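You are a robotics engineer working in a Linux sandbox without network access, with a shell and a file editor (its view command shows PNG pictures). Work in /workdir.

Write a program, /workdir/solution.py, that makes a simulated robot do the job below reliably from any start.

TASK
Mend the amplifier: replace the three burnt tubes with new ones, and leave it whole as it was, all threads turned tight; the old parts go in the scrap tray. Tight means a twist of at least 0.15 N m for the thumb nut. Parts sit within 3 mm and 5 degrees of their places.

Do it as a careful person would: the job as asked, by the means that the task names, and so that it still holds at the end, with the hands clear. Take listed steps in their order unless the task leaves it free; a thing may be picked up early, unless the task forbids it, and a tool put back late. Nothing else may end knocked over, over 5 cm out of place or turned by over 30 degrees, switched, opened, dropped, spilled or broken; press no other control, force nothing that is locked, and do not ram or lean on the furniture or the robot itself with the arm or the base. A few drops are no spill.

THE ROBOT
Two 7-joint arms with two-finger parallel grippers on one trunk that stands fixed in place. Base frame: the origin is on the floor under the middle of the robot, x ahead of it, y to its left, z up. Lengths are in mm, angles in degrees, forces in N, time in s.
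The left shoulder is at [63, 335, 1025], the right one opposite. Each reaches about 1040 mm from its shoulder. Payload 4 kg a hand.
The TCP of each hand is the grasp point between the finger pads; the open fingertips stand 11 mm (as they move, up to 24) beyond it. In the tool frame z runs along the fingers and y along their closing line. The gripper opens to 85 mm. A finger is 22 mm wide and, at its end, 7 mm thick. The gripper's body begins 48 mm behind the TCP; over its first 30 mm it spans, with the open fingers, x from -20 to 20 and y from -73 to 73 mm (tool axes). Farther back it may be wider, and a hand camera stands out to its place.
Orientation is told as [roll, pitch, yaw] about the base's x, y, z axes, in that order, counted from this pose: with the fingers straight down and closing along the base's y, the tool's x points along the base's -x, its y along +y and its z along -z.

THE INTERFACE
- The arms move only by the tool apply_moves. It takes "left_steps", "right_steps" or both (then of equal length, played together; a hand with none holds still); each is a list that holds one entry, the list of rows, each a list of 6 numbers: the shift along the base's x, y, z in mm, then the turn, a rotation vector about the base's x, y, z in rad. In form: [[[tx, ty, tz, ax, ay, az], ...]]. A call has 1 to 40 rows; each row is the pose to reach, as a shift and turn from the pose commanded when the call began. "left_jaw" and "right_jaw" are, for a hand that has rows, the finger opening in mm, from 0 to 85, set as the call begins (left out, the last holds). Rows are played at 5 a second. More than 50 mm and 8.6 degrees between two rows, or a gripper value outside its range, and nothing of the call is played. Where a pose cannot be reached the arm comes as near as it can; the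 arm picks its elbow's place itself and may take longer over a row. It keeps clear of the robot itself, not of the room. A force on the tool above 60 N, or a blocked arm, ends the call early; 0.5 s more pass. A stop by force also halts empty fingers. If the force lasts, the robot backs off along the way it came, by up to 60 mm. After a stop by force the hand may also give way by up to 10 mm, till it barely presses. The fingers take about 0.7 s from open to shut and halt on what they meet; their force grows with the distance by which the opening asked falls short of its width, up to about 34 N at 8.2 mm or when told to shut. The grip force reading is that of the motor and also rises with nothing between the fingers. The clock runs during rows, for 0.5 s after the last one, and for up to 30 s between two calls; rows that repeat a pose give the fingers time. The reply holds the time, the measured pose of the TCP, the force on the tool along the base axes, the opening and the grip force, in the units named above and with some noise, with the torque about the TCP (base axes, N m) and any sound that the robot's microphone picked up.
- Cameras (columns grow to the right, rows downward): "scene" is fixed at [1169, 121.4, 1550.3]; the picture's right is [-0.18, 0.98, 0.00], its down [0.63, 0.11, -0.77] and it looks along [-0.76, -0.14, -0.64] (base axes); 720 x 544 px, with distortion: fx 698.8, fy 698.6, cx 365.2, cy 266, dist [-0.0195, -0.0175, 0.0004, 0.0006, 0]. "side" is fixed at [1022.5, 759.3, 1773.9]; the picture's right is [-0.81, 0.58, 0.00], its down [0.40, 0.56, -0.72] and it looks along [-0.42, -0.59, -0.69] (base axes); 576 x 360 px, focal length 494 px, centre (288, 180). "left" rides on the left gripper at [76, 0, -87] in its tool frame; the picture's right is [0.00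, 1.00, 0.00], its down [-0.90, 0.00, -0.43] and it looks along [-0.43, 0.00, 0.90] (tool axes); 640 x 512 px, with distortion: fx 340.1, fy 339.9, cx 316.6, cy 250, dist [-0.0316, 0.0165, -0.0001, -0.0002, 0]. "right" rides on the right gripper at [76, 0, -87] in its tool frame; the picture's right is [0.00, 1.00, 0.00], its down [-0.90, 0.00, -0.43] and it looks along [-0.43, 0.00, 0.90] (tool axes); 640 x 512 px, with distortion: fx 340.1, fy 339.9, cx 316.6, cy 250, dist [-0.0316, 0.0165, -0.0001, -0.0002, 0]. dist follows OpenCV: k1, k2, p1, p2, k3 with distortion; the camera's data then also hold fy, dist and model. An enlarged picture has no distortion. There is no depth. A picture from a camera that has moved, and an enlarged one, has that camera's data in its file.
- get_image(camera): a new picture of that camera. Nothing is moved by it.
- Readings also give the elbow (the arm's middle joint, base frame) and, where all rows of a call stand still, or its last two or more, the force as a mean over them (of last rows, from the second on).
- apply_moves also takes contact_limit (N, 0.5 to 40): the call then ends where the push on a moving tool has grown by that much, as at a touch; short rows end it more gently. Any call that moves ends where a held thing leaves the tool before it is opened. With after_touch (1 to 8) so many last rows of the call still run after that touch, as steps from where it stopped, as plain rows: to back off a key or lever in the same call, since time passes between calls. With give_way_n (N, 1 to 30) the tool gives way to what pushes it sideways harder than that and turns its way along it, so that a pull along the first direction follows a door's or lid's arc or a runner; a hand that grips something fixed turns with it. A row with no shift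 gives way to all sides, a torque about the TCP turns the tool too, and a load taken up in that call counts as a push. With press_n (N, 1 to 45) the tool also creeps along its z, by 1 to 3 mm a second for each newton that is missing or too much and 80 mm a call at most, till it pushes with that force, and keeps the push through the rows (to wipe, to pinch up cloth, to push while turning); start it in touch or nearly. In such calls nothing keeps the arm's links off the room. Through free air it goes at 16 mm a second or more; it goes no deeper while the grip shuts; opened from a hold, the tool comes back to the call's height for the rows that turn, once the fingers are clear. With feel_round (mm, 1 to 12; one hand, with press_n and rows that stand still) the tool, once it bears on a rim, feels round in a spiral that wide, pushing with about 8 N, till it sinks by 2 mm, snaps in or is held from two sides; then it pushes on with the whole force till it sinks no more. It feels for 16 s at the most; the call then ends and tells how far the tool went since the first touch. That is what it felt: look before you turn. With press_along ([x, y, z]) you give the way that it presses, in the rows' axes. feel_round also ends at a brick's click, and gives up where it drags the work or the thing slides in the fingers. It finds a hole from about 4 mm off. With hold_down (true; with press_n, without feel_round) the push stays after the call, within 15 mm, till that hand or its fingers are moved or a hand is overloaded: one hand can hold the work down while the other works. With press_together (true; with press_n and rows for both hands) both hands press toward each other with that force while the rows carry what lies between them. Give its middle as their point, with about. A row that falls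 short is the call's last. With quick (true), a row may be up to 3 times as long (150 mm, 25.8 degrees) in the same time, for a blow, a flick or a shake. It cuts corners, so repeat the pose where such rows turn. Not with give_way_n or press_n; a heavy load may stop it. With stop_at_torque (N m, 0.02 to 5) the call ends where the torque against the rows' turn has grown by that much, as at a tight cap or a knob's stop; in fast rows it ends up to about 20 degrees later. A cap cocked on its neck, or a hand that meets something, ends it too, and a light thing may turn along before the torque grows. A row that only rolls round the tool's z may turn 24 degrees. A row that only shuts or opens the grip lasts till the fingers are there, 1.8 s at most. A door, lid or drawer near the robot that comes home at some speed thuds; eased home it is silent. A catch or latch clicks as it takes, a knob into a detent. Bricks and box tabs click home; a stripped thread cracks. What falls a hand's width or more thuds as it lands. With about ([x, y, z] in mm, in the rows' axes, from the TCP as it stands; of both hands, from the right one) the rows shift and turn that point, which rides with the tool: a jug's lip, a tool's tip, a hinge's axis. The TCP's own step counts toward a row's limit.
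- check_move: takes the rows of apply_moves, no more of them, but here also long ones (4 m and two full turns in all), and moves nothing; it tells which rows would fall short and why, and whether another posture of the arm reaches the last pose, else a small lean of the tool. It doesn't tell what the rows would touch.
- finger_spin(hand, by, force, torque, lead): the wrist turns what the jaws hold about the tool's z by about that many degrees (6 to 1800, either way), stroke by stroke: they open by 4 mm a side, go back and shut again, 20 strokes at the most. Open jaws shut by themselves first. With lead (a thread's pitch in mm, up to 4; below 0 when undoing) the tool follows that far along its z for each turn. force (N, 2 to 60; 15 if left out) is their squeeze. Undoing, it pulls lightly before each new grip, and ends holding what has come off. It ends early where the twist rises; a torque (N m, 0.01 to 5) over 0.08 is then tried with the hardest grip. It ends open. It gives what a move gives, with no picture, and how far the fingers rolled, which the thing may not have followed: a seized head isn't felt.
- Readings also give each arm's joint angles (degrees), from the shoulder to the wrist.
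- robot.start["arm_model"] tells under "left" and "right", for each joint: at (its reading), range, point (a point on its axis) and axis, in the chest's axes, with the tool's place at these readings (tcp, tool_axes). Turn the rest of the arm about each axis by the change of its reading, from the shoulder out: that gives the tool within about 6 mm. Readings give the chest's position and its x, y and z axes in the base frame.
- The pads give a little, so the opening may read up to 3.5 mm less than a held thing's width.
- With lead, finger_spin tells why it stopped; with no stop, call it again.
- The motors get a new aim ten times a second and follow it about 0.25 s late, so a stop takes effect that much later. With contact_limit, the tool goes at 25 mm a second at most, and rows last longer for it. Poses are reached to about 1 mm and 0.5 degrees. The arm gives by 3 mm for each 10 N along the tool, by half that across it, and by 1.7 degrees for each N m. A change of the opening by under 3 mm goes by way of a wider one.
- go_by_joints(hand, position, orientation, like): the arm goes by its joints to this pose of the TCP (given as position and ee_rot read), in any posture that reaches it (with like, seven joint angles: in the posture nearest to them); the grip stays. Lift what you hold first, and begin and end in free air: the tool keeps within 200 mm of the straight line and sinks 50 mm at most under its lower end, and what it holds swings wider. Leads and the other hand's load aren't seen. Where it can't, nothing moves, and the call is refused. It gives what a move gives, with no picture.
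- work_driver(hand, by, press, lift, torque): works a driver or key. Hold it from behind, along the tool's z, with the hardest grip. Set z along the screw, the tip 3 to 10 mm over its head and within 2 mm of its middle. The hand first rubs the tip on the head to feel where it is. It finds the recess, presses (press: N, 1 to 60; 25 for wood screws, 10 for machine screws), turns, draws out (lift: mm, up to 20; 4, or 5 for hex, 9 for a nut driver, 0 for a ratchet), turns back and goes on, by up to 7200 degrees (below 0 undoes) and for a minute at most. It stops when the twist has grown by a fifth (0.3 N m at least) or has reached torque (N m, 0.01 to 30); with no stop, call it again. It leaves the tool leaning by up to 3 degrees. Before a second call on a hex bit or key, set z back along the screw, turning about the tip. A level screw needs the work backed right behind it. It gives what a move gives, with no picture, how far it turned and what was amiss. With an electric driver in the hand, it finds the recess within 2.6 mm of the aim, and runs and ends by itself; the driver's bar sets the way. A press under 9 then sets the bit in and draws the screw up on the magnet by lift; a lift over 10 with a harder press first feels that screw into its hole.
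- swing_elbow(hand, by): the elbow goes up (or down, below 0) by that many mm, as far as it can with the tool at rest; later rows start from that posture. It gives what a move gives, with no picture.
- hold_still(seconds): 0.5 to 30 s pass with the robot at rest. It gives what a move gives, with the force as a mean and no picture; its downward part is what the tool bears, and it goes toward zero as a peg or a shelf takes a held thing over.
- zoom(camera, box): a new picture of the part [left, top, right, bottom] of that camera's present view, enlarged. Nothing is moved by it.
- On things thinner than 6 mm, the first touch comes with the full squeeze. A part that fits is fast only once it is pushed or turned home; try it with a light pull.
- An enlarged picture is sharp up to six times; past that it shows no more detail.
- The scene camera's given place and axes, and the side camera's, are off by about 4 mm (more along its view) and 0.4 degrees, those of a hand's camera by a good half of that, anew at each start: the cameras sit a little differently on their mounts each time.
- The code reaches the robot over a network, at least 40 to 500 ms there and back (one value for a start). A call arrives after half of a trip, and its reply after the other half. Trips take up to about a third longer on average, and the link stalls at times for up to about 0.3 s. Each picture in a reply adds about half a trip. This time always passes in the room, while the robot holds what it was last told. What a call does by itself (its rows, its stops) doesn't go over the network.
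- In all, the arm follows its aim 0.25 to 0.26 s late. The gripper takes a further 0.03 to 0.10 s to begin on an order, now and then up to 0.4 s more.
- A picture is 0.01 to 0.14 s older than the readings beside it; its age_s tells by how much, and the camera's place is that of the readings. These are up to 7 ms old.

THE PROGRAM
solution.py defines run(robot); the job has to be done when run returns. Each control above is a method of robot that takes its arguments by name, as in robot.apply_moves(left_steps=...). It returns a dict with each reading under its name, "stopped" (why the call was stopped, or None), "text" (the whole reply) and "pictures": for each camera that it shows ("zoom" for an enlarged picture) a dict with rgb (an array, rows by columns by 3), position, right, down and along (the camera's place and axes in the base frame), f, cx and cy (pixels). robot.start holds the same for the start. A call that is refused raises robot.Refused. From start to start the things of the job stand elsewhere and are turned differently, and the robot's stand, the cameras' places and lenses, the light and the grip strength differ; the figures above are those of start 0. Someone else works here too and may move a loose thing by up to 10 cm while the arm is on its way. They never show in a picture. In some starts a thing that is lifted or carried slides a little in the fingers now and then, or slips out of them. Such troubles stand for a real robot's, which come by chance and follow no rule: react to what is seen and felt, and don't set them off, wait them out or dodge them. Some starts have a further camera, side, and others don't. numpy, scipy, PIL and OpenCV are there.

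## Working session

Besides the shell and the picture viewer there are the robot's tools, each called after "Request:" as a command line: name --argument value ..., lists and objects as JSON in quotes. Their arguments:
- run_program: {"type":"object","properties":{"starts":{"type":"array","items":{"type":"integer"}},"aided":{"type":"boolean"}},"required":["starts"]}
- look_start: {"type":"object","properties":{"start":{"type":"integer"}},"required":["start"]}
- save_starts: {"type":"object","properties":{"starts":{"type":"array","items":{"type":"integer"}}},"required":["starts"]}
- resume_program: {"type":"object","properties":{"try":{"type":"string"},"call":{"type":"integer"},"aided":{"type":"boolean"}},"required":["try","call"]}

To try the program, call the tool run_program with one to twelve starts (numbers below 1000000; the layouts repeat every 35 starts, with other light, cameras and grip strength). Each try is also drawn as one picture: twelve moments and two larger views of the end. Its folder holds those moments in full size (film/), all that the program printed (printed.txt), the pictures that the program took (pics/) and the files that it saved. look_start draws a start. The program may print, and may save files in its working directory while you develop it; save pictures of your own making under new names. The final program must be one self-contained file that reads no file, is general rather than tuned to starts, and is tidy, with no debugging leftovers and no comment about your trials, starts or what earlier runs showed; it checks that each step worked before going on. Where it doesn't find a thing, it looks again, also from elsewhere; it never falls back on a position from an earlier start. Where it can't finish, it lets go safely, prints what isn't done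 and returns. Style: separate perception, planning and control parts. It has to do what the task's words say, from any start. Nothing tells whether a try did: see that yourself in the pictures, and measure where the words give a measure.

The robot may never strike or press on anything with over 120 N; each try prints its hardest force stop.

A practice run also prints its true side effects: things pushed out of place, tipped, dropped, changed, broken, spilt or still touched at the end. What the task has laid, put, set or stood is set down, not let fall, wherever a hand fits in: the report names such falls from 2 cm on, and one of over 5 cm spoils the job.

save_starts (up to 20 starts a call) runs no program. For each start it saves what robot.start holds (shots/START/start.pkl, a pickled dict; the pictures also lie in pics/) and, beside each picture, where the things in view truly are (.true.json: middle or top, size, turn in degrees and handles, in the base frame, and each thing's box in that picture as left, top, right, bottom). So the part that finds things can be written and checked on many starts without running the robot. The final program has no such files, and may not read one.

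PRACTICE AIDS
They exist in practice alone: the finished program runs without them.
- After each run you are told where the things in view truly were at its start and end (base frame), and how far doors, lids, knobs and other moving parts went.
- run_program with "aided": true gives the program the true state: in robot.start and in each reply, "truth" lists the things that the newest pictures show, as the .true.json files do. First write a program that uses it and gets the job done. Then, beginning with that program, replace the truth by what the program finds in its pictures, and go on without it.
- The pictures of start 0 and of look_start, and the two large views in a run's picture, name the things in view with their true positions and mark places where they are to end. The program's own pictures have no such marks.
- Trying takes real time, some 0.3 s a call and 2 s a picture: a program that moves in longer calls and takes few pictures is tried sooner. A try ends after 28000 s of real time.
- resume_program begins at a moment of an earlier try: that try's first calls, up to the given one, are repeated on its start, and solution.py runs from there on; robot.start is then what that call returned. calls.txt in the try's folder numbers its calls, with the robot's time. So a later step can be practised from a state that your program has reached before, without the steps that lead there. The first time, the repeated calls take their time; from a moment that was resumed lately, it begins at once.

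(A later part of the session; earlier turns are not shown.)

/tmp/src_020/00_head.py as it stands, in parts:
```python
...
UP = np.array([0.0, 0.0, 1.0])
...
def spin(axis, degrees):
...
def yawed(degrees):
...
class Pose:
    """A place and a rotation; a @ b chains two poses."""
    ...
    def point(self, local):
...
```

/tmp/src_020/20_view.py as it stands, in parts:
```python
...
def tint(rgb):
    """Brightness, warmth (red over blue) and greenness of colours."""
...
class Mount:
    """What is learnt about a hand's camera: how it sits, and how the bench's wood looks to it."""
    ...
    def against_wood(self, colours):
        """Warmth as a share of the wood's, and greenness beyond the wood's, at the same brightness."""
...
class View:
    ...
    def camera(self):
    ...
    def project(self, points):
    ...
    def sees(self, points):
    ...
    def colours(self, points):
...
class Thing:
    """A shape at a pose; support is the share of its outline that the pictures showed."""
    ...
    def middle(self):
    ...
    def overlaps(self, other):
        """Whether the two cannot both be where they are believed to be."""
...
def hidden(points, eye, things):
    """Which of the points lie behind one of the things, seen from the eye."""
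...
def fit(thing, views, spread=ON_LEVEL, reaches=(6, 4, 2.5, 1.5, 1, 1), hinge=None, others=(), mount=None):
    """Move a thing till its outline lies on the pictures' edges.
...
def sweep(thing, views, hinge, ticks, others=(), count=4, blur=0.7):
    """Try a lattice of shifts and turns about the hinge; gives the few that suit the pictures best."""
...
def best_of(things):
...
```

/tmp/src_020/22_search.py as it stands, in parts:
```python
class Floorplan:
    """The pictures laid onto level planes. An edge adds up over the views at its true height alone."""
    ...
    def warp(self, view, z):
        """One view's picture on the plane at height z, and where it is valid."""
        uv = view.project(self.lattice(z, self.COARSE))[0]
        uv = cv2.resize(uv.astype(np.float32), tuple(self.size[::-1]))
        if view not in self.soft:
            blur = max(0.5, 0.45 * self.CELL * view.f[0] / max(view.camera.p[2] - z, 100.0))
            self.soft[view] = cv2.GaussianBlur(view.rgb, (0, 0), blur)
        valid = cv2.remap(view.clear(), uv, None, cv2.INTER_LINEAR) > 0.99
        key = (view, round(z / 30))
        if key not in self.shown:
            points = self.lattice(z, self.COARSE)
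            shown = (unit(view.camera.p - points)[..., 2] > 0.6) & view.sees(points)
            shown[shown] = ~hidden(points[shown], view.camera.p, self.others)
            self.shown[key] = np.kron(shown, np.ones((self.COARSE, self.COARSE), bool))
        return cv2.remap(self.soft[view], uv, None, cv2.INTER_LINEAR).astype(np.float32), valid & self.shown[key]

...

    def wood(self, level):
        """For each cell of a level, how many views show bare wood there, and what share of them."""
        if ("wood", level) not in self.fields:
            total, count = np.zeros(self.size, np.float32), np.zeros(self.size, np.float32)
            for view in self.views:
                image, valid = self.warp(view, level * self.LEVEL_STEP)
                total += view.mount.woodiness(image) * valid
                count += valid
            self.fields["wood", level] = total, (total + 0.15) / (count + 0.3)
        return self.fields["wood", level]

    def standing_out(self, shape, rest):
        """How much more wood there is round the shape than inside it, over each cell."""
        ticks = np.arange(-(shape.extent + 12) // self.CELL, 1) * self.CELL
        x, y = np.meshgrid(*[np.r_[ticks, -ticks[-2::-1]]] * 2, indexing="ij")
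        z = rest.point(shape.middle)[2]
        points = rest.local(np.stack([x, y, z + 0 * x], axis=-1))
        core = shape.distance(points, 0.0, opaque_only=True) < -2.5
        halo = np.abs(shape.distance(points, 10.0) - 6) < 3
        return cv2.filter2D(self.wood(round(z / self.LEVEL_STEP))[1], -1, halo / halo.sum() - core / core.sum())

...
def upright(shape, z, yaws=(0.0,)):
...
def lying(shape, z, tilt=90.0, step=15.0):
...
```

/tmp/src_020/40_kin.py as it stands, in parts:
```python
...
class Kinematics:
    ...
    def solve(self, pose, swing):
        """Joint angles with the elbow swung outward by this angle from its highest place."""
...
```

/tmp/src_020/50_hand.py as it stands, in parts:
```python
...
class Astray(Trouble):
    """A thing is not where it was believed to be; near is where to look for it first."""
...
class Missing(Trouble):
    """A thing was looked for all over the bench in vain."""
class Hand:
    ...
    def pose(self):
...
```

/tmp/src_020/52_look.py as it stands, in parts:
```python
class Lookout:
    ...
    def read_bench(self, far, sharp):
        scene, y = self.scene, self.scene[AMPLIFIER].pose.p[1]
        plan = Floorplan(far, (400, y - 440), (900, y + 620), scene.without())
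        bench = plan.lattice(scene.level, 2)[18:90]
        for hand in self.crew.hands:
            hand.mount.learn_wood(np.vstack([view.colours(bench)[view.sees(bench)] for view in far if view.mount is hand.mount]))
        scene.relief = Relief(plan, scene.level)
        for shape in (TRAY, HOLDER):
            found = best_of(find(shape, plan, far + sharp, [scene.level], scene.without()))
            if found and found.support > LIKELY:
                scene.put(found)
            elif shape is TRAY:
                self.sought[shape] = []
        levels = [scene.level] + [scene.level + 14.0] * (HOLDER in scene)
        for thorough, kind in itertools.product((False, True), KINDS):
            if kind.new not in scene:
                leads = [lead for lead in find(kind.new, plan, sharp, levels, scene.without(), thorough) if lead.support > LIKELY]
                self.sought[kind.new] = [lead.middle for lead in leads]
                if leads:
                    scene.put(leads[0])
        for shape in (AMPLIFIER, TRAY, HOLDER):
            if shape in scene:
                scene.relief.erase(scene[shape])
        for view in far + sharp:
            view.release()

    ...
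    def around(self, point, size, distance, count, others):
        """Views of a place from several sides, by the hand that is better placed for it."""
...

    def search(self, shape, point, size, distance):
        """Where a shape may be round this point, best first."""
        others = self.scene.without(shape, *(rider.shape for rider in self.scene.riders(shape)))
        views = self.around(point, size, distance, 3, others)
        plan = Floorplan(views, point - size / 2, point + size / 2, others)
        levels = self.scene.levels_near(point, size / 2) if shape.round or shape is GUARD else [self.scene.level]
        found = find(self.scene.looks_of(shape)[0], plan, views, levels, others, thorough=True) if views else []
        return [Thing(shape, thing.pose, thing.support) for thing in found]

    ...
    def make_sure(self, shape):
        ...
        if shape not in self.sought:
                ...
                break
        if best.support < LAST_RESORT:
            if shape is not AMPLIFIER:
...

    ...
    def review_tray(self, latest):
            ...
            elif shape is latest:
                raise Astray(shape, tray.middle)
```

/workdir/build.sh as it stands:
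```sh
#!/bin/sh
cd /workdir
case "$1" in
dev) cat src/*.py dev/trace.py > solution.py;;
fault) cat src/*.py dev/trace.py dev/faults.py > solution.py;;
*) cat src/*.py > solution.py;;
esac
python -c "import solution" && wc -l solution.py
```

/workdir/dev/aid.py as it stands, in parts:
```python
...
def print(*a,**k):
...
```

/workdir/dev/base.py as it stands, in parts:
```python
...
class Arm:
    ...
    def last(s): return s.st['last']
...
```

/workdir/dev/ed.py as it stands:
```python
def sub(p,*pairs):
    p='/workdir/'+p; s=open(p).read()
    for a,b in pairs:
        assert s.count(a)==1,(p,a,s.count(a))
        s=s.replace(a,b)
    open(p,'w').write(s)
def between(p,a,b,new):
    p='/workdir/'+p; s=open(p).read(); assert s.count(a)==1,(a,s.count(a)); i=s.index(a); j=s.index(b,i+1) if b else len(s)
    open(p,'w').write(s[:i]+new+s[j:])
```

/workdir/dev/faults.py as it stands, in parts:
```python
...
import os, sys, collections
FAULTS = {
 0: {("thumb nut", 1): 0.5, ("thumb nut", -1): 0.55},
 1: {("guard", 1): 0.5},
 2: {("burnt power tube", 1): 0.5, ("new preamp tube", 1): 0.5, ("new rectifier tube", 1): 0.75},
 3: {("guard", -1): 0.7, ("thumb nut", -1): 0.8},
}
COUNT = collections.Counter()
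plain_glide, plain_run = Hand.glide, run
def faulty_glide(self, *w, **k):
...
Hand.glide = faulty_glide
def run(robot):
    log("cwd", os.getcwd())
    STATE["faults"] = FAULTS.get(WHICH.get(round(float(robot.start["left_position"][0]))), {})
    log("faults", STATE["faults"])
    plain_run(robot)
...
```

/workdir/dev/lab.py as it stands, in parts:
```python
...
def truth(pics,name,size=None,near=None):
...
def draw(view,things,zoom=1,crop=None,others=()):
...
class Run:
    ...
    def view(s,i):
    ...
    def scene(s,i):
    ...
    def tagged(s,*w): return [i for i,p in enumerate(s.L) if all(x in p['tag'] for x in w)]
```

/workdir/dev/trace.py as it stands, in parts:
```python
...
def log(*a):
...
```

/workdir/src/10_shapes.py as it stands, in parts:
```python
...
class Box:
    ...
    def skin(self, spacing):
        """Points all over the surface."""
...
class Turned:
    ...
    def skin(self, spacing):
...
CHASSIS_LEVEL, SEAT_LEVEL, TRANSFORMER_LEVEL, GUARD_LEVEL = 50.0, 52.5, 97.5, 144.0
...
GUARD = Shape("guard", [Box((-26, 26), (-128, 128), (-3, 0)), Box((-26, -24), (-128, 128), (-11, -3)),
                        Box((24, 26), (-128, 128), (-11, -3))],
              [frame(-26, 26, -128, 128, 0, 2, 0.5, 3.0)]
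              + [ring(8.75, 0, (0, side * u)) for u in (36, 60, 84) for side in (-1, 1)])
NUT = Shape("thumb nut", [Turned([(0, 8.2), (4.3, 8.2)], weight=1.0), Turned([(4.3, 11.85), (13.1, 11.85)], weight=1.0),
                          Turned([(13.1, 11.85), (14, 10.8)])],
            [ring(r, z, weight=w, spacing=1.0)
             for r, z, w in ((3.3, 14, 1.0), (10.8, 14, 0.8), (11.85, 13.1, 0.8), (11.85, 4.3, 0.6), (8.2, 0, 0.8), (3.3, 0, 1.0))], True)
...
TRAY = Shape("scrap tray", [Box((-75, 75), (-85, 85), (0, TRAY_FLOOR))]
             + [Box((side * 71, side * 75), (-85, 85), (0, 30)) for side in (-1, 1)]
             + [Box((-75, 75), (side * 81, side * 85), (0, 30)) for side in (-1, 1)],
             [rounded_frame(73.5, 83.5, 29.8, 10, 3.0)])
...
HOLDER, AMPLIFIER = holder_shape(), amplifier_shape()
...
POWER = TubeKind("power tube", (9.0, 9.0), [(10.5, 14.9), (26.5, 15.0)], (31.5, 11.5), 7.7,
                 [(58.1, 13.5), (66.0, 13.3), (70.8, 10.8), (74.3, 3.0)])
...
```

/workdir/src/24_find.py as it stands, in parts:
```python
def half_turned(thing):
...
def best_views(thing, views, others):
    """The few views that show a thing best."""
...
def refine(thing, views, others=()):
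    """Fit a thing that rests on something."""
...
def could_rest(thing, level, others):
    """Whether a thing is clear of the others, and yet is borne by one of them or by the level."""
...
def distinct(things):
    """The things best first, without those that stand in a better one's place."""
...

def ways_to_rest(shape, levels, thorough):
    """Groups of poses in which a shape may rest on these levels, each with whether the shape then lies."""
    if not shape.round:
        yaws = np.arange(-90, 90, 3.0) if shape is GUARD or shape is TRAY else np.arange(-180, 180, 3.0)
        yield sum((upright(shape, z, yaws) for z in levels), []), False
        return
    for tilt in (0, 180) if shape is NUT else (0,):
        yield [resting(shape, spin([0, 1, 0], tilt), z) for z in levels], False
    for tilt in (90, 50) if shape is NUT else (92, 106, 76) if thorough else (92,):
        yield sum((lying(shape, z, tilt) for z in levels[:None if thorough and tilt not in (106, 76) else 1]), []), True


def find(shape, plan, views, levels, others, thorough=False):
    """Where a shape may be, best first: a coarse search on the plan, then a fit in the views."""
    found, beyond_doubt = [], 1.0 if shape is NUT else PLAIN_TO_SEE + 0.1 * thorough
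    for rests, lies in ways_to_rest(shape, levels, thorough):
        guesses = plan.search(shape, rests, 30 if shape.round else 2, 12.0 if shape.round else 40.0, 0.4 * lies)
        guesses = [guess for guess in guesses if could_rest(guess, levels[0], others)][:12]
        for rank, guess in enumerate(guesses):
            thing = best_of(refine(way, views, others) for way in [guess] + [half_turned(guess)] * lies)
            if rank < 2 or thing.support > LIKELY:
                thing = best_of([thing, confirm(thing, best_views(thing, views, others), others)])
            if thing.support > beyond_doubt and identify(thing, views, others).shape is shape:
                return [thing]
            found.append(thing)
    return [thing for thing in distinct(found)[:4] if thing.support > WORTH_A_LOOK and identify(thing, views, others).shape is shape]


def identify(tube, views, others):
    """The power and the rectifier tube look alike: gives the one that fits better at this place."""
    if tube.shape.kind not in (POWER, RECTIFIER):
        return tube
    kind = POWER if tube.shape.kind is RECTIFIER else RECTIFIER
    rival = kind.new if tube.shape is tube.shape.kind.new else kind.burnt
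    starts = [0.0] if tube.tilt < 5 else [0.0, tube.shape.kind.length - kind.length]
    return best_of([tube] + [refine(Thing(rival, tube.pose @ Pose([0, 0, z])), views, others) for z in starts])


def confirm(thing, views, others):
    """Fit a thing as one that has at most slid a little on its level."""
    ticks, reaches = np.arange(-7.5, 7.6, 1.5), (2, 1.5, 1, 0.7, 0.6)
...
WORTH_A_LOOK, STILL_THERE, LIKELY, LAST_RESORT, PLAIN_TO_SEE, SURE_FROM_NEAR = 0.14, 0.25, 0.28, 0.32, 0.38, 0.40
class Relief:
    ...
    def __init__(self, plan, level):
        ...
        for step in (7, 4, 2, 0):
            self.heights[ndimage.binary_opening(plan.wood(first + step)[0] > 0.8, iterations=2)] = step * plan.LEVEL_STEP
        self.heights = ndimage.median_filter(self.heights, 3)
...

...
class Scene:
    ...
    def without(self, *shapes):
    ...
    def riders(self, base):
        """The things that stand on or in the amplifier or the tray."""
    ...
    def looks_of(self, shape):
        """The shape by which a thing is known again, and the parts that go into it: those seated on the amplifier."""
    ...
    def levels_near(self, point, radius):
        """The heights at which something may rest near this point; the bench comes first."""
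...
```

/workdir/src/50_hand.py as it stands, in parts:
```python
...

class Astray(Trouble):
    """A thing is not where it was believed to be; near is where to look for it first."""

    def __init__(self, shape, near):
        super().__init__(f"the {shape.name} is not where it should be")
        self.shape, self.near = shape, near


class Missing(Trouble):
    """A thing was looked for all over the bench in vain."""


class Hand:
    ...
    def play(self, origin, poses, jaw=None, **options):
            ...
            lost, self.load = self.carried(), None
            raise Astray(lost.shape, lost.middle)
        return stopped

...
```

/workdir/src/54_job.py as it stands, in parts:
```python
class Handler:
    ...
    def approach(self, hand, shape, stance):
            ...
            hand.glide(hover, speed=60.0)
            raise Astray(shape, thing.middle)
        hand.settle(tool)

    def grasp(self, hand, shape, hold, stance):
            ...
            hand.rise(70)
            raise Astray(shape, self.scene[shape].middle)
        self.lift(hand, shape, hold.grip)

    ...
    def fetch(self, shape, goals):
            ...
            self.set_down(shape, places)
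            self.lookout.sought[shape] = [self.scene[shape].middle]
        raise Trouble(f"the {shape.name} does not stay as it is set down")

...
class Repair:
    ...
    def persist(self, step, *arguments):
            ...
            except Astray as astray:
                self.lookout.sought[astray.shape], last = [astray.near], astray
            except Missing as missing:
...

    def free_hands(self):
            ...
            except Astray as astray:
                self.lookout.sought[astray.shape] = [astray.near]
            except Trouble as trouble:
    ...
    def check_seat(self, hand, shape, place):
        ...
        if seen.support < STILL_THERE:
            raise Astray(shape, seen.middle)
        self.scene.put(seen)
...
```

View /workdir/m.png

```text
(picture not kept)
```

```bash
cd /workdir; cat > dev/n5.py <<'EOF'
exec(open('/workdir/dev/lab.py').read())
for d in sorted(glob.glob('/workdir/runs/019_*')+glob.glob('/workdir/runs/02[01]_*')):
    r=Run(d); o=[]
    for i,p in enumerate(r.L):
        if not ('recheck' in p['tag'] and 'approach' in p['tag'] or 'measure' in p['tag']): continue
        sc=r.scene(i)
        if NUT not in sc: continue
        v=r.view(i); n=sc[NUT]
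        if v.f[0]*24/v.project(n.middle)[1]<120 or not v.sees(n.middle[None])[0] or hidden(n.middle[None]+8*UP,v.camera.p,sc.without(NUT))[0]: continue
        pts=n.pose.point(NUT.middle+0.8*(NUT.skin(4.0)-NUT.middle)); pts=pts[v.sees(pts)]
        c=v.colours(pts); w,g=v.mount.against_wood(c); b=tint(c)[0]
        o.append(f"z{n.pose.p[2]-800:.0f} b{np.median(b):.0f} w{np.percentile(w,25):.2f}/{np.median(w):.2f} g{np.median(g):.3f}")
    print(d[-7:],f"wood{np.median(r.M['left'].wood[1]):.2f}",' | '.join(o[:4]))
EOF
python dev/n5.py
```

```text
tart100 wood0.33 z144 b117 w1.39/1.42 g0.067 | z-0 b122 w1.45/1.48 g0.073 | z150 b111 w1.37/1.41 g0.072 | z144 b80 w1.11/1.14 g0.101
start38 wood0.32 z144 b92 w1.26/1.31 g0.071 | z0 b97 w1.42/1.47 g0.082 | z150 b83 w1.23/1.25 g0.081 | z144 b95 w1.30/1.34 g0.074
start40 wood0.28 z146 b69 w1.31/1.34 g0.064 | z51 b44 w1.32/1.36 g0.054 | z151 b64 w1.37/1.43 g0.062 | z145 b36 w1.14/1.22 g0.075
start43 wood0.28 z144 b79 w1.36/1.39 g0.063 | z50 b51 w1.32/1.36 g0.050 | z150 b76 w1.37/1.42 g0.064 | z144 b115 w1.29/1.31 g0.090
start45 wood0.26 z144 b108 w1.46/1.52 g0.074 | z-0 b84 w1.34/1.38 g0.071 | z150 b99 w1.35/1.38 g0.072 | z144 b51 w1.26/1.31 g0.025
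start52 wood0.29 z144 b75 w1.30/1.34 g0.058 | z50 b48 w1.34/1.38 g0.047 | z150 b77 w1.21/1.28 g0.058 | z144 b79 w1.19/1.25 g0.061
start53 wood0.25 z146 b75 w1.31/1.34 g0.064 | z2 b51 w1.36/1.39 g0.048 | z151 b82 w1.26/1.29 g0.062 | z145 b70 w1.22/1.25 g0.060
start55 wood0.30 z143 b89 w1.23/1.26 g0.057 | z49 b65 w1.16/1.19 g0.032 | z149 b93 w1.23/1.30 g0.053 | z143 b88 w1.22/1.24 g0.059
start81 wood0.30 z145 b178 w1.68/1.75 g0.073 | z1 b148 w1.54/1.57 g0.080 | z151 b161 w1.48/1.57 g0.081 | z145 b57 w1.38/1.45 g0.056
start85 wood0.27 z145 b77 w1.32/1.34 g0.062 | z1 b56 w1.34/1.37 g0.043 | z151 b80 w1.27/1.29 g0.061 | z145 b117 w1.35/1.39 g0.082
start39 wood0.28 z145 b72 w1.07/1.12 g0.184 | z1 b60 w1.28/1.41 g0.070 | z151 b73 w1.04/1.08 g0.193 | z145 b74 w1.04/1.08 g0.202
start42 wood0.30 z145 b75 w1.24/1.27 g0.074 | z1 b134 w1.54/1.60 g0.068 | z151 b73 w1.23/1.28 g0.074 | z145 b78 w1.19/1.23 g0.078
start47 wood0.29 z144 b120 w1.35/1.37 g0.060 | z0 b110 w1.37/1.38 g0.069 | z150 b108 w1.23/1.36 g0.085 | z144 b128 w1.58/1.70 g0.076
start49 wood0.27 z145 b74 w1.32/1.34 g0.063 | z51 b50 w1.34/1.37 g0.044 | z151 b80 w1.26/1.29 g0.061 | z145 b74 w1.30/1.32 g0.064
start51 wood0.31 z144 b97 w1.29/1.34 g0.068 | z50 b59 w1.33/1.36 g0.044 | z150 b95 w1.29/1.31 g0.071 | z144 b88 w1.28/1.30 g0.085
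start56 wood0.29 z145 b132 w1.37/1.39 g0.062 | z1 b125 w1.41/1.43 g0.068 | z151 b125 w1.34/1.38 g0.064 | z145 b156 w1.42/1.47 g0.060
start57 wood0.30 z146 b118 w1.35/1.37 g0.068 | z2 b194 w1.49/1.53 g0.051 | z151 b124 w1.36/1.37 g0.063 | z145 b136 w1.36/1.37 g0.063
start58 wood0.26 z143 b115 w1.42/1.44 g0.064 | z-1 b173 w1.29/1.45 g0.054 | z-1 b121 w1.46/1.48 g0.065 | z149 b108 w1.40/1.42 g0.069
start59 wood0.29 z145 b78 w1.33/1.36 g0.066 | z1 b71 w1.32/1.34 g0.056 | z151 b84 w1.35/1.38 g0.059 | z145 b79 w1.32/1.36 g0.068
start60 wood0.27 z144 b121 w1.38/1.42 g0.073 | z50 b54 w1.23/1.27 g0.061
_start0 wood0.25 z145 b92 w1.38/1.41 g0.068 | z157 b82 w-0.20/0.18 g0.019 | z147 b29 w-0.79/-0.67 g0.033 | z157 b50 w-0.58/-0.24 g0.026
_start1 wood0.25 z144 b127 w1.43/1.44 g0.067
_start2 wood0.26 z144 b141 w1.39/1.43 g0.063 | z0 b140 w1.42/1.44 g0.063 | z150 b116 w1.37/1.42 g0.081 | z144 b130 w1.46/1.48 g0.069
_start3 wood0.30 z145 b77 w1.30/1.36 g0.073
```

```bash
cd /workdir; python - <<'EOF'
exec(open('/workdir/dev/lab.py').read())
r=Run('021_start2'); ims=[]
R=yawed(100)@spin([0,1,0],91.5); t=Thing(POWER.burnt,Pose(np.array([630.7,-360.9,818.4])-R@POWER.burnt.middle,R))
for i in range(54,60):
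    v=r.view(i); im=draw(v,[t],2,1.6,r.scene(i).without()); ims.append(cv2.resize(im,(400,400)))
cv2.imwrite('/workdir/m.png',np.vstack([np.hstack(ims[k:k+3]) for k in range(0,len(ims),3)])[...,::-1])
EOF
grep -h inhand runs/01[6-9]_*/log.txt runs/020_*/log.txt | python -c "
import sys,re,numpy as np
n=0
for l in sys.stdin:
    m=re.search(r'foot \[(.*?)\] ang([\d.]+)',l); n+=1
    v=np.array(m[1].split(),float)
    if np.abs(v).max()>2.2 or float(m[2])>3: print(l[:40].strip(),v,m[2],re.search(r' s(0\.\d+)',l)[1])
print(n)"
```

```text
661  inhand#51 <thumb nut [529.4 428.6 8 [ 1.3 -0.1  0.7] 5.5 0.51
377  inhand#29 <thumb nut [716.6 -57.5 8 [1.1 0.1 0.1] 5.2 0.39
565  inhand#30 <thumb nut [684.  -17.1 8 [2.1 0.  1.3] 5.2 0.42
972  inhand#82 <thumb nut [596.6  -9.9 9 [ 1.3  0.  -1.1] 5.1 0.50
856  inhand#74 <new preamp tube [561.9 - [ 0.9  0.  -2.5] 1.5 0.43
981  inhand#84 <thumb nut [563.3 -16.6 9 [-0.  -0.  -0.5] 5.0 0.50
369  inhand#30 <thumb nut [663.6 -46.4 8 [ 1.1 -0.   0.1] 5.2 0.39
841  inhand#72 <new preamp tube [590.6 - [ 4.  -0.1 -4. ] 1.8 0.49
984  inhand#82 <thumb nut [590.4 -56.  9 [ 3.7 -0.  -2.4] 5.6 0.44
1040  inhand#91 <thumb nut [592.1 -52.8 [ 0.8 -0.1 -0.3] 4.1 0.45
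382  inhand#29 <thumb nut [718.8 -57.9 8 [ 3.2  0.  -1.2] 7.1 0.41
374  inhand#30 <thumb nut [694.2 -30.2 8 [ 2.  -0.1 -0. ] 6.7 0.43
730  inhand#66 <new rectifier tube [638. [ 1.1 -0.2 -2.7] 0.2 0.52
810  inhand#74 <new preamp tube [622.7 - [ 1.2  0.  -2.7] 1.1 0.42
393  inhand#30 <thumb nut [684.4 -16.1 8 [1.4 0.  0.8] 4.9 0.44
878  inhand#71 <new power tube [624.1  3 [ 0.1  0.1 -2.6] 0.8 0.51
1135  inhand#82 <thumb nut [ 549.2 -111. [ 0.8  0.  -1.4] 5.1 0.44
600  inhand#47 <burnt preamp tube [ 678. [-1.7  0.   6.3] 0.6 0.30
582  inhand#48 <burnt preamp tube [ 619. [ 0.6  0.  -0.8] 3.9 0.41
619  inhand#47 <burnt preamp tube [ 697. [ 1. -0. -0.] 3.8 0.42
1190  inhand#80 <guard [ 610.1 -145.4  9 [-0.6 -0.2  2.6] 1.3 0.44
396  inhand#29 <thumb nut [577.1  79.4 8 [ 2.3 -0.1  1.7] 2.7 0.42
432  inhand#32 <guard [721.6 -60.7 928.7 [-1.5 -0.   7. ] 2.6 0.41
1016  inhand#80 <guard [650.6 -52.3 969. [-0.5  0.1  2.7] 0.2 0.42
409  inhand#29 <thumb nut [548.5 136.2 8 [ 2.8 -0.   1.7] 4.8 0.43
633  inhand#47 <burnt preamp tube [ 715. [ 0.1  0.1 -0. ] 5.2 0.37
977  inhand#76 <new preamp tube [ 546.2 [ 0.7 -0.   2.6] 0.6 0.35
1080  inhand#83 <guard [549.9 -81.  968. [ 2.8 -0.1  2.5] 1.4 0.43
820  inhand#69 <new preamp tube [ 669.4 [ 2.3  0.  -1.7] 0.5 0.39
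564  inhand#43 <burnt power tube [ 652.4 [-3.7  0.  -0.1] 4.8 0.53
904  inhand#76 <guard [ 607.5 -102.   97 [ 0.8 -0.3  2.4] 1.7 0.43
838  inhand#63 <new preamp tube [608.  - [ 1.3 -0.2 -3.3] 1.9 0.40
615  inhand#47 <burnt preamp tube [ 593. [ 0.3 -0.  -1.5] 3.5 0.32
393  inhand#29 <thumb nut [519.6 102.6 8 [ 0.1 -0.1  4.4] 0.1 0.47
404  inhand#29 <thumb nut [548.9 113.1 8 [1. 0. 3.] 2.7 0.46
584  inhand#43 <burnt power tube [ 603.1 [-3.6 -0.1  1.9] 4.8 0.50
1041  inhand#81 <guard [ 595.6 -105.2  9 [ 1.  -0.   2.5] 1.3 0.50
399  inhand#30 <thumb nut [ 678.4 -112.6 [ 1.4 -0.   4.9] 0.5 0.52
489  inhand#38 <burnt rectifier tube [ 6 [ 1.6 -0.   3.2] 0.0 0.54
581  inhand#43 <burnt power tube [ 667.3 [-4.5  0.   2.8] 2.7 0.53
375
```

View /workdir/m.png

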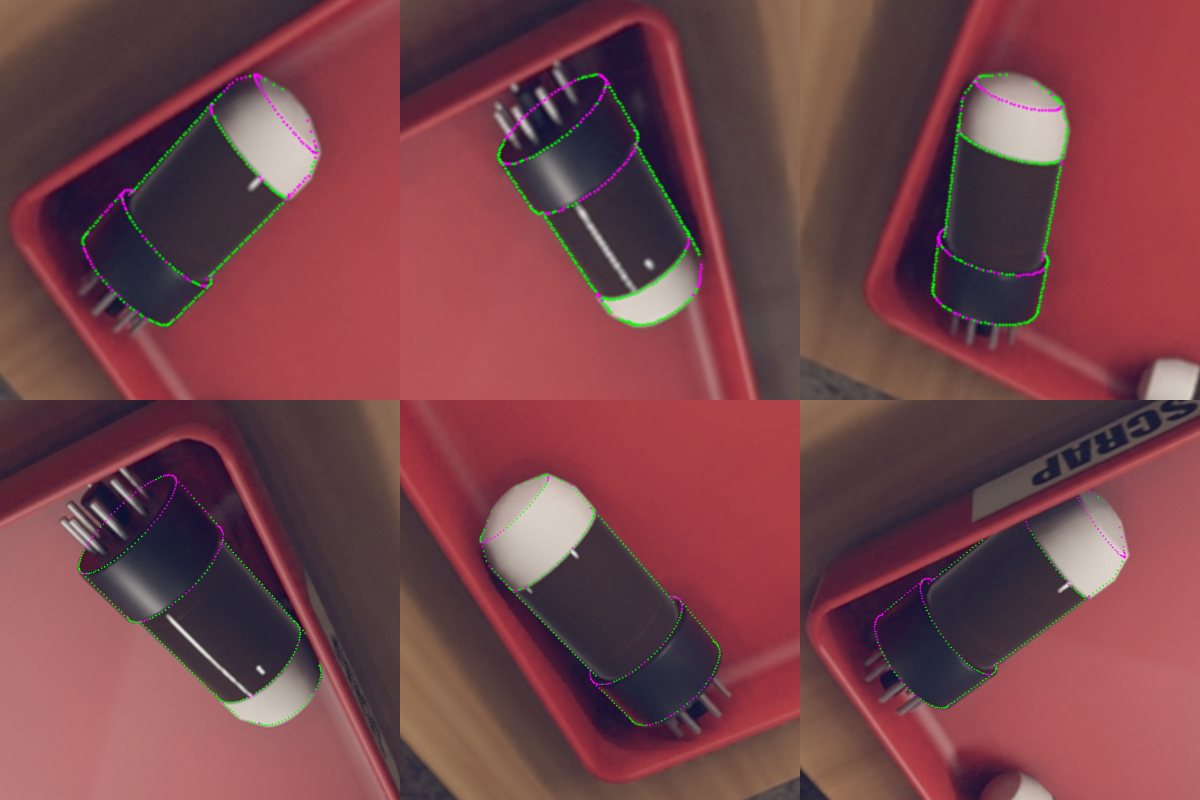

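```bash
cd /workdir; cat > /tmp/e.py <<'EOF'
exec(open('/workdir/dev/ed.py').read())
sub('src/20_view.py',('''.astype(np.float32)


class View:''','''.astype(np.float32)

    def brassiness(self, colours):
        warm, green = self.against_wood(colours)
        return ((warm > 0.9) & (green > 0.028)).astype(np.float32)


class View:'''))
between('src/22_search.py','    def wood(','    def standing_out(','''    def showing(self, stuff, level):
        """For each cell of a level, how many views show this stuff there, and what share of them."""
        if (stuff, level) not in self.fields:
            total, count = np.zeros(self.size, np.float32), np.zeros(self.size, np.float32)
            for view in self.views:
                image, valid = self.warp(view, level * self.LEVEL_STEP)
                total += stuff(view.mount, image) * valid
                count += valid
            self.fields[stuff, level] = total, (total + 0.15) / (count + 0.3)
        return self.fields[stuff, level]

    def lumps(self, stuff, low, high, count):
        """The places between two heights at which the views agree on a thumb-sized lump of this stuff."""
        levels = np.arange(round(low / self.LEVEL_STEP), round(high / self.LEVEL_STEP) + 1)
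        shares = np.array([self.showing(stuff, level)[1] * np.minimum(self.showing(stuff, level)[0] / 2, 1) for level in levels]) ** 2
        lumpiness = ndimage.gaussian_filter(shares, (1, 2.5, 2.5)) - ndimage.gaussian_filter(shares, (1, 9, 9))
        cells = np.argwhere((lumpiness == ndimage.maximum_filter(lumpiness, (7, 11, 11))) & (lumpiness > 0.15))
        cells = cells[np.argsort(-lumpiness[tuple(cells.T)])[:count]]
        return [np.r_[self.low + self.CELL * cell[1:], levels[cell[0]] * self.LEVEL_STEP] for cell in cells]

''')
sub('src/22_search.py',("self.wood(round(z / self.LEVEL_STEP))[1]","self.showing(Mount.woodiness, round(z / self.LEVEL_STEP))[1]"))
sub('src/24_find.py',("plan.wood(first + step)[0]","plan.showing(Mount.woodiness, first + step)[0]"))
between('src/24_find.py','def ways_to_rest(','def identify(','''def ways_to_rest(shape, levels, thorough):
    """Groups of poses in which a shape may rest on these levels, each with whether the shape then lies."""
    yaws = (0.0,) if shape.round else np.arange(-90, 90, 3.0) if shape is GUARD or shape is TRAY else np.arange(-180, 180, 3.0)
    yield sum((upright(shape, z, yaws) for z in levels), []), False
    for tilt in () if not shape.round else (92, 106, 76) if thorough else (92,):
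        yield sum((lying(shape, z, tilt) for z in levels[:None if thorough and tilt == 92 else 1]), []), True


def find(shape, plan, views, levels, others, thorough=False):
    """Where a shape may be, best first: a coarse search on the plan, then a fit in the views."""
    if shape is NUT:
        return find_nut(plan, views, levels[0], others)
    found = []
    for rests, lies in ways_to_rest(shape, levels, thorough):
        guesses = plan.search(shape, rests, 30 if shape.round else 2, 12.0 if shape.round else 40.0, 0.4 * lies)
        guesses = [guess for guess in guesses if could_rest(guess, levels[0], others)][:12]
        for rank, guess in enumerate(guesses):
            thing = best_of(refine(way, views, others) for way in [guess] + [half_turned(guess)] * lies)
            if rank < 2 or thing.support > LIKELY:
                thing = best_of([thing, confirm(thing, best_views(thing, views, others), others)])
            if thing.support > PLAIN_TO_SEE + 0.1 * thorough and identify(thing, views, others).shape is shape:
                return [thing]
            found.append(thing)
    return [thing for thing in distinct(found)[:4] if thing.support > WORTH_A_LOOK and identify(thing, views, others).shape is shape]


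def find_nut(plan, views, level, others):
    """The nut is known by its brass, and tried at such places in all the ways that it can be turned."""
    turns = [yawed(yaw) @ spin([0, 1, 0], tilt) for tilt, count in ((0, 1), (28, 6), (56, 10), (90, 12), (124, 10), (152, 6), (180, 1))
             for yaw in np.arange(count) * 360 / count]
    ticks, found = np.arange(-4, 4.1, 2), []
    for spot in plan.lumps(Mount.brassiness, level + 4, level + GUARD_LEVEL + 20, 3):
        guesses = [Thing(NUT, Pose(spot - turn @ NUT.middle, turn)) for turn in turns]
        near = best_views(guesses[0], views, others)
        guesses = [sweep(guess, near, Pose(spot), [ticks, ticks, 2 * ticks, 0, 0, 0], others, 1, 1.2)[0] for guess in guesses]
        found.append(best_of(fit(guess, near, (3, 3, 3, 15, 15, 15), (3, 2, 1.5, 1, 0.8, 0.7), others=others) for guess in guesses))
    return [thing for thing in distinct(found) if thing.support > WORTH_A_LOOK and could_rest(thing, level, others)]


''')
between('src/50_hand.py','class Astray(','class Missing(','''class Astray(Trouble):
    """A thing is not where it was believed to be."""

    def __init__(self, believed):
        super().__init__(f"the {believed.shape.name} is not where it should be")
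        self.believed = believed


''')
sub('src/50_hand.py',("Astray(lost.shape, lost.middle)","Astray(lost)"))
sub('src/52_look.py',("self.sought[kind.new] = [lead.middle for lead in leads]","self.sought[kind.new] = leads"),
("raise Astray(shape, thing.middle)","raise Astray(thing)"),("raise Astray(shape, tray.middle)","raise Astray(self.scene[shape])"))
between('src/52_look.py','    def search(','        if best.support < LAST_RESORT','''    def doubt(self, thing):
        """Note that a thing has to be looked for before it is used, first at the place where it is believed to be."""
        self.sought[thing.shape] = [thing]

    def search(self, shape, point, size, distance, hints=()):
        """Where a shape may be round this point, best first."""
        others, looks = self.scene.without(shape, *(rider.shape for rider in self.scene.riders(shape))), self.scene.looks_of(shape)[0]
        views = self.around(point, size, distance, 3, others)
        if not views:
            return []
        plan = Floorplan(views, point - size / 2, point + size / 2, others)
        levels = self.scene.levels_near(point, size / 2) if shape.round or shape is GUARD else [self.scene.level]
        found = find(looks, plan, views, levels, others, thorough=True)
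        hints = [refine(Thing(looks, hint.pose), views, others) for hint in hints if could_rest(hint, self.scene.level, others)]
        found += [hint for hint in hints if identify(hint, views, others).shape is looks]
        return [Thing(shape, thing.pose, thing.support) for thing in distinct(found)]

    def leads_to(self, shape):
        """The places to look at closely: the suspected ones, then what a wider and wider search turns up, faint leads last."""
        suspected, faint = self.sought[shape], []
        yield from suspected
        centre = (suspected[0] if suspected else self.scene[HOLDER if shape.kind and HOLDER in self.scene else AMPLIFIER]).middle
        y = self.scene[AMPLIFIER].pose.p[1]
        tiles = [np.array([x, y + dy, self.scene.level + 25]) for x in (550, 730) for dy in range(-330, 551, 220)]
        tiles.sort(key=lambda tile: np.linalg.norm(tile - centre))
        for tile in [np.r_[centre[:2], self.scene.level + 35]] + tiles:
            leads = self.search(shape, tile, 270 + 2 * shape.extent, 290)[:3]
            faint += [lead for lead in leads if lead.support <= LIKELY]
            yield from (lead for lead in leads if lead.support > LIKELY)
        yield from sorted(faint, key=lambda lead: -lead.support)[:8]

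    def make_sure(self, shape):
        """If a thing is being sought, find it. A weak likeness counts only after the whole bench was searched."""
        if shape not in self.sought:
            return self.scene[shape]
        best = Thing(shape, Pose([0, 0, 0]))
        for lead in self.leads_to(shape):
            best = best_of([best, *self.search(shape, lead.middle, 90 + 2 * shape.extent, 200 + shape.extent / 2, [lead])])
            if best.support > SURE_FROM_NEAR:
                break
''')
s=open('/workdir/src/54_job.py').read()
s=s.replace("raise Astray(shape, thing.middle)","raise Astray(thing)").replace("raise Astray(shape, self.scene[shape].middle)","raise Astray(self.scene[shape])").replace("raise Astray(shape, seen.middle)","raise Astray(seen)")
s=s.replace("self.lookout.sought[shape] = [self.scene[shape].middle]","self.lookout.doubt(self.scene[shape])")
s=s.replace("self.lookout.sought[astray.shape], last = [astray.near], astray","self.lookout.doubt(astray.believed)\n                last = astray").replace("self.lookout.sought[astray.shape] = [astray.near]","self.lookout.doubt(astray.believed)")
open('/workdir/src/54_job.py','w').write(s)
EOF
python /tmp/e.py; ./build.sh dev; grep -n "Astray(\|sought\[" src/*.py | cut -c1-150
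cat > dev/n6.py <<'EOF'
exec(open('/workdir/dev/lab.py').read())
for d in sys.argv[1:]:
    r=Run(d); t0=[float(l.split()[0]) for l in open(r.d+'/log.txt') if 'INJECT' in l or 'thud' in l][0]
    I=[i for i in r.tagged('search/around') if r.L[i]['t']>t0]
    ends=[int(l.split('find#')[1].split()[0]) for l in open(r.d+'/log.txt') if 'find#' in l and 's thumb nut' in l]
    for e in ends[:14]+ends[-6:]*(len(ends)>14):
        V=[r.view(i) for i in range(e-3,e)]; sc=r.scene(e-1)
        A=sum(np.eye(3)-np.outer(v.camera.axis,v.camera.axis) for v in V); P=np.linalg.solve(A,sum((np.eye(3)-np.outer(v.camera.axis,v.camera.axis))@v.camera.p for v in V))
        size=2*256*np.linalg.norm(V[0].camera.p-P)/V[0].f[0]
        others=sc.without(NUT); t1=time.time(); plan=Floorplan(V,P-size/2,P+size/2,others)
        tr=truth([r.L[e-1]],'thumb nut'); spots=plan.lumps(Mount.brassiness,804,964,3)
        F=find_nut(plan,V,sc.level,others)
        print(e,f"{time.time()-t1:.0f}s",P.round(),round(size),'true',tr and (tr['centre'],tr['tilt']),len(spots),[(tuple(f.middle.round().astype(int).tolist()),round(f.tilt),round(float(f.support),2)) for f in F],flush=True)
EOF
timeout 550 python dev/n6.py 020_start60 021_start0
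```

```text
2369 solution.py
src/50_hand.py:11:class Astray(Trouble):
src/50_hand.py:103:            raise Astray(lost)
src/52_look.py:106:                self.sought[shape] = []
src/52_look.py:111:                self.sought[kind.new] = leads
src/52_look.py:149:        self.sought[thing.shape] = [thing]
src/52_look.py:166:        suspected, faint = self.sought[shape], []
src/52_look.py:193:        del self.sought[shape]
src/52_look.py:207:            raise Astray(thing)
src/52_look.py:249:                raise Astray(self.scene[shape])
src/54_job.py:28:            raise Astray(thing)
src/54_job.py:37:            raise Astray(self.scene[shape])
src/54_job.py:207:            raise Astray(seen)
87 9s [ 588.    5. 1048.] 93 true ([625.0, 27.0, 858.0], 180) 2 [((625, 27, 867), 176, 0.32)]
32 14s [ 567.  104. 1037.] 87 true ([569.0, 102.0, 946.0], 16) 2 []
35 1s [571. 103. 916.] 232 true ([569.0, 102.0, 946.0], 16) 0 []
38 8s [550. 100. 907.] 231 true ([569.0, 102.0, 946.0], 16) 1 []
41 8s [583.  51. 969.] 90 true ([569.0, 102.0, 946.0], 16) 1 []
45 2s [ 631.   32. 1014.] 91 true ([569.0, 102.0, 946.0], 16) 1 []
48 1s [630.  25. 915.] 225 true ([569.0, 102.0, 946.0], 16) 0 []
51 7s [552.  99. 904.] 234 true ([569.0, 102.0, 946.0], 16) 1 []
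54 0s [647. 131. 918.] 90 true ([569.0, 102.0, 946.0], 16) 0 []
58 11s [ 604.  109. 1015.] 87 true ([569.0, 102.0, 946.0], 16) 2 [((559, 118, 924), 103, 0.18)]
61 7s [602. 110. 925.] 222 true ([569.0, 102.0, 946.0], 16) 1 []
64 0s [495. 253. 871.] 90 true ([569.0, 102.0, 946.0], 16) 0 []
67 7s [583.  28. 956.] 94 true ([569.0, 102.0, 946.0], 16) 1 []
70 8s [550. 100. 907.] 230 true ([569.0, 102.0, 946.0], 16) 1 []
73 7s [ 605.   83. 1019.] 87 true ([569.0, 102.0, 946.0], 16) 1 []
323 0s [ 560.   -7. 1023.] 90 true ([568.0, 103.0, 950.0], 5) 0 []
326 1s [ 550. -341.  908.] 237 true ([568.0, 103.0, 950.0], 5) 0 []
329 0s [720. 112. 924.] 206 true ([568.0, 103.0, 950.0], 5) 0 []
332 7s [551. 100. 906.] 232 true ([568.0, 103.0, 950.0], 5) 1 [((569, 102, 950), 5, 0.6)]
335 8s [ 565.  105. 1014.] 87 true ([568.0, 103.0, 950.0], 5) 1 [((568, 102, 950), 5, 0.63)]
339 7s [ 584.   39. 1047.] 86 true ([591.0, 36.0, 951.0], 0) 1 [((591, 35, 951), 1, 0.6)]
```

```bash
cd /workdir; cat > dev/n6.py <<'EOF'
exec(open('/workdir/dev/lab.py').read())
for d in sys.argv[1:]:
    r=Run(d); n=0
    ends=[int(l.split('find#')[1].split()[0]) for l in open(r.d+'/log.txt') if 'find#' in l and 's thumb nut' in l]
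    for e in ends:
        V=[r.view(i) for i in range(e-3,e)]; sc=r.scene(e-1); tr=truth(r.L[e-3:e],'thumb nut')
        if not tr or sum(v.sees(np.array([tr['centre']]))[0] for v in V)<2: continue
        n+=1
        if n>9: break
        P=np.array(tr['centre']); size=200
        others=sc.without(NUT); t1=time.time(); plan=Floorplan(V,P-size/2,P+size/2,others)
        spots=plan.lumps(Mount.brassiness,804,964,3)
        could_rest=lambda *a: True
        F=find_nut(plan,V,sc.level,others)
        print(e,f"{time.time()-t1:.0f}s f{V[0].f[0]:.0f}",'true',tr['centre'],tr['tilt'],[(s-P).round().tolist() for s in spots],[((f.middle-P).round().tolist(),round(f.tilt),round(float(f.support),2),[o.shape.name for o in others if f.overlaps(o)]) for f in F],flush=True)
EOF
timeout 550 python dev/n6.py 020_start60 021_start0
```

```text
87 13s f886 true [625.0, 27.0, 858.0] 180 [[-2.0, 0.0, 6.0], [14.0, 0.0, -26.0], [-90.0, -44.0, 98.0]] [([1.0, -0.0, 0.0], 178, 0.51, []), ([10.0, 3.0, -22.0], 11, 0.21, ['amplifier']), ([-94.0, -43.0, 90.0], 89, 0.15, ['amplifier', 'guard'])]
32 14s f888 true [569.0, 102.0, 946.0] 16 [[4.0, 4.0, 6.0], [-28.0, 6.0, -74.0]] [([-0.0, -0.0, 0.0], 16, 0.62, ['guard']), ([-24.0, 1.0, -74.0], 95, 0.19, [])]
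41 5s f887 true [569.0, 102.0, 946.0] 16 [[-4.0, 4.0, -6.0]] [([-0.0, -0.0, 1.0], 16, 0.6, ['guard'])]
48 0s f485 true [569.0, 102.0, 946.0] 16 [] []
51 7s f486 true [569.0, 102.0, 946.0] 16 [[4.0, 4.0, 6.0]] [([-0.0, -0.0, 1.0], 17, 0.6, ['guard'])]
58 7s f887 true [569.0, 102.0, 946.0] 16 [[6.0, 2.0, 6.0]] [([-0.0, -0.0, 1.0], 17, 0.6, ['guard'])]
61 7s f486 true [569.0, 102.0, 946.0] 16 [[6.0, 2.0, 6.0]] [([-0.0, -0.0, 1.0], 17, 0.57, ['guard'])]
70 8s f484 true [569.0, 102.0, 946.0] 16 [[4.0, 2.0, 6.0]] [([-0.0, 0.0, 1.0], 17, 0.59, ['guard'])]
73 8s f888 true [569.0, 102.0, 946.0] 16 [[4.0, 4.0, 6.0]] [([-0.0, -0.0, 0.0], 16, 0.65, ['guard'])]
80 8s f882 true [569.0, 102.0, 947.0] 13 [[4.0, 4.0, 5.0]] [([-1.0, -0.0, 0.0], 12, 0.61, ['guard'])]
```

```bash
cd /workdir; python - <<'EOF'
exec(open('/workdir/dev/ed.py').read())
sub('src/24_find.py',("if thing.support > WORTH_A_LOOK and could_rest(thing, level, others)]","if thing.support > LIKELY]"))
between('dev/faults.py','FAULTS = {','COUNT =','''FAULTS = {
 3: {("thumb nut", -1): 0.35},
 4: {("thumb nut", 1): 0.75, ("thumb nut", -1): 0.3},
 5: {("thumb nut", 1): 0.85, ("burnt rectifier tube", 1): 0.15, ("new power tube", 1): 0.2},
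 7: {("thumb nut", -1): 0.2, ("burnt preamp tube", 1): 0.3, ("new preamp tube", 1): 0.25},
 9: {("thumb nut", 1): 0.6, ("new rectifier tube", 1): 0.15},
}
''')
between('dev/faults.py','def run(robot):',None,'''def run(robot):
    STATE["faults"] = FAULTS.get(int(os.getcwd().split("start")[-1]), {})
    plain_run(robot)
''')
EOF
./build.sh fault
```

```text
2401 solution.py
```

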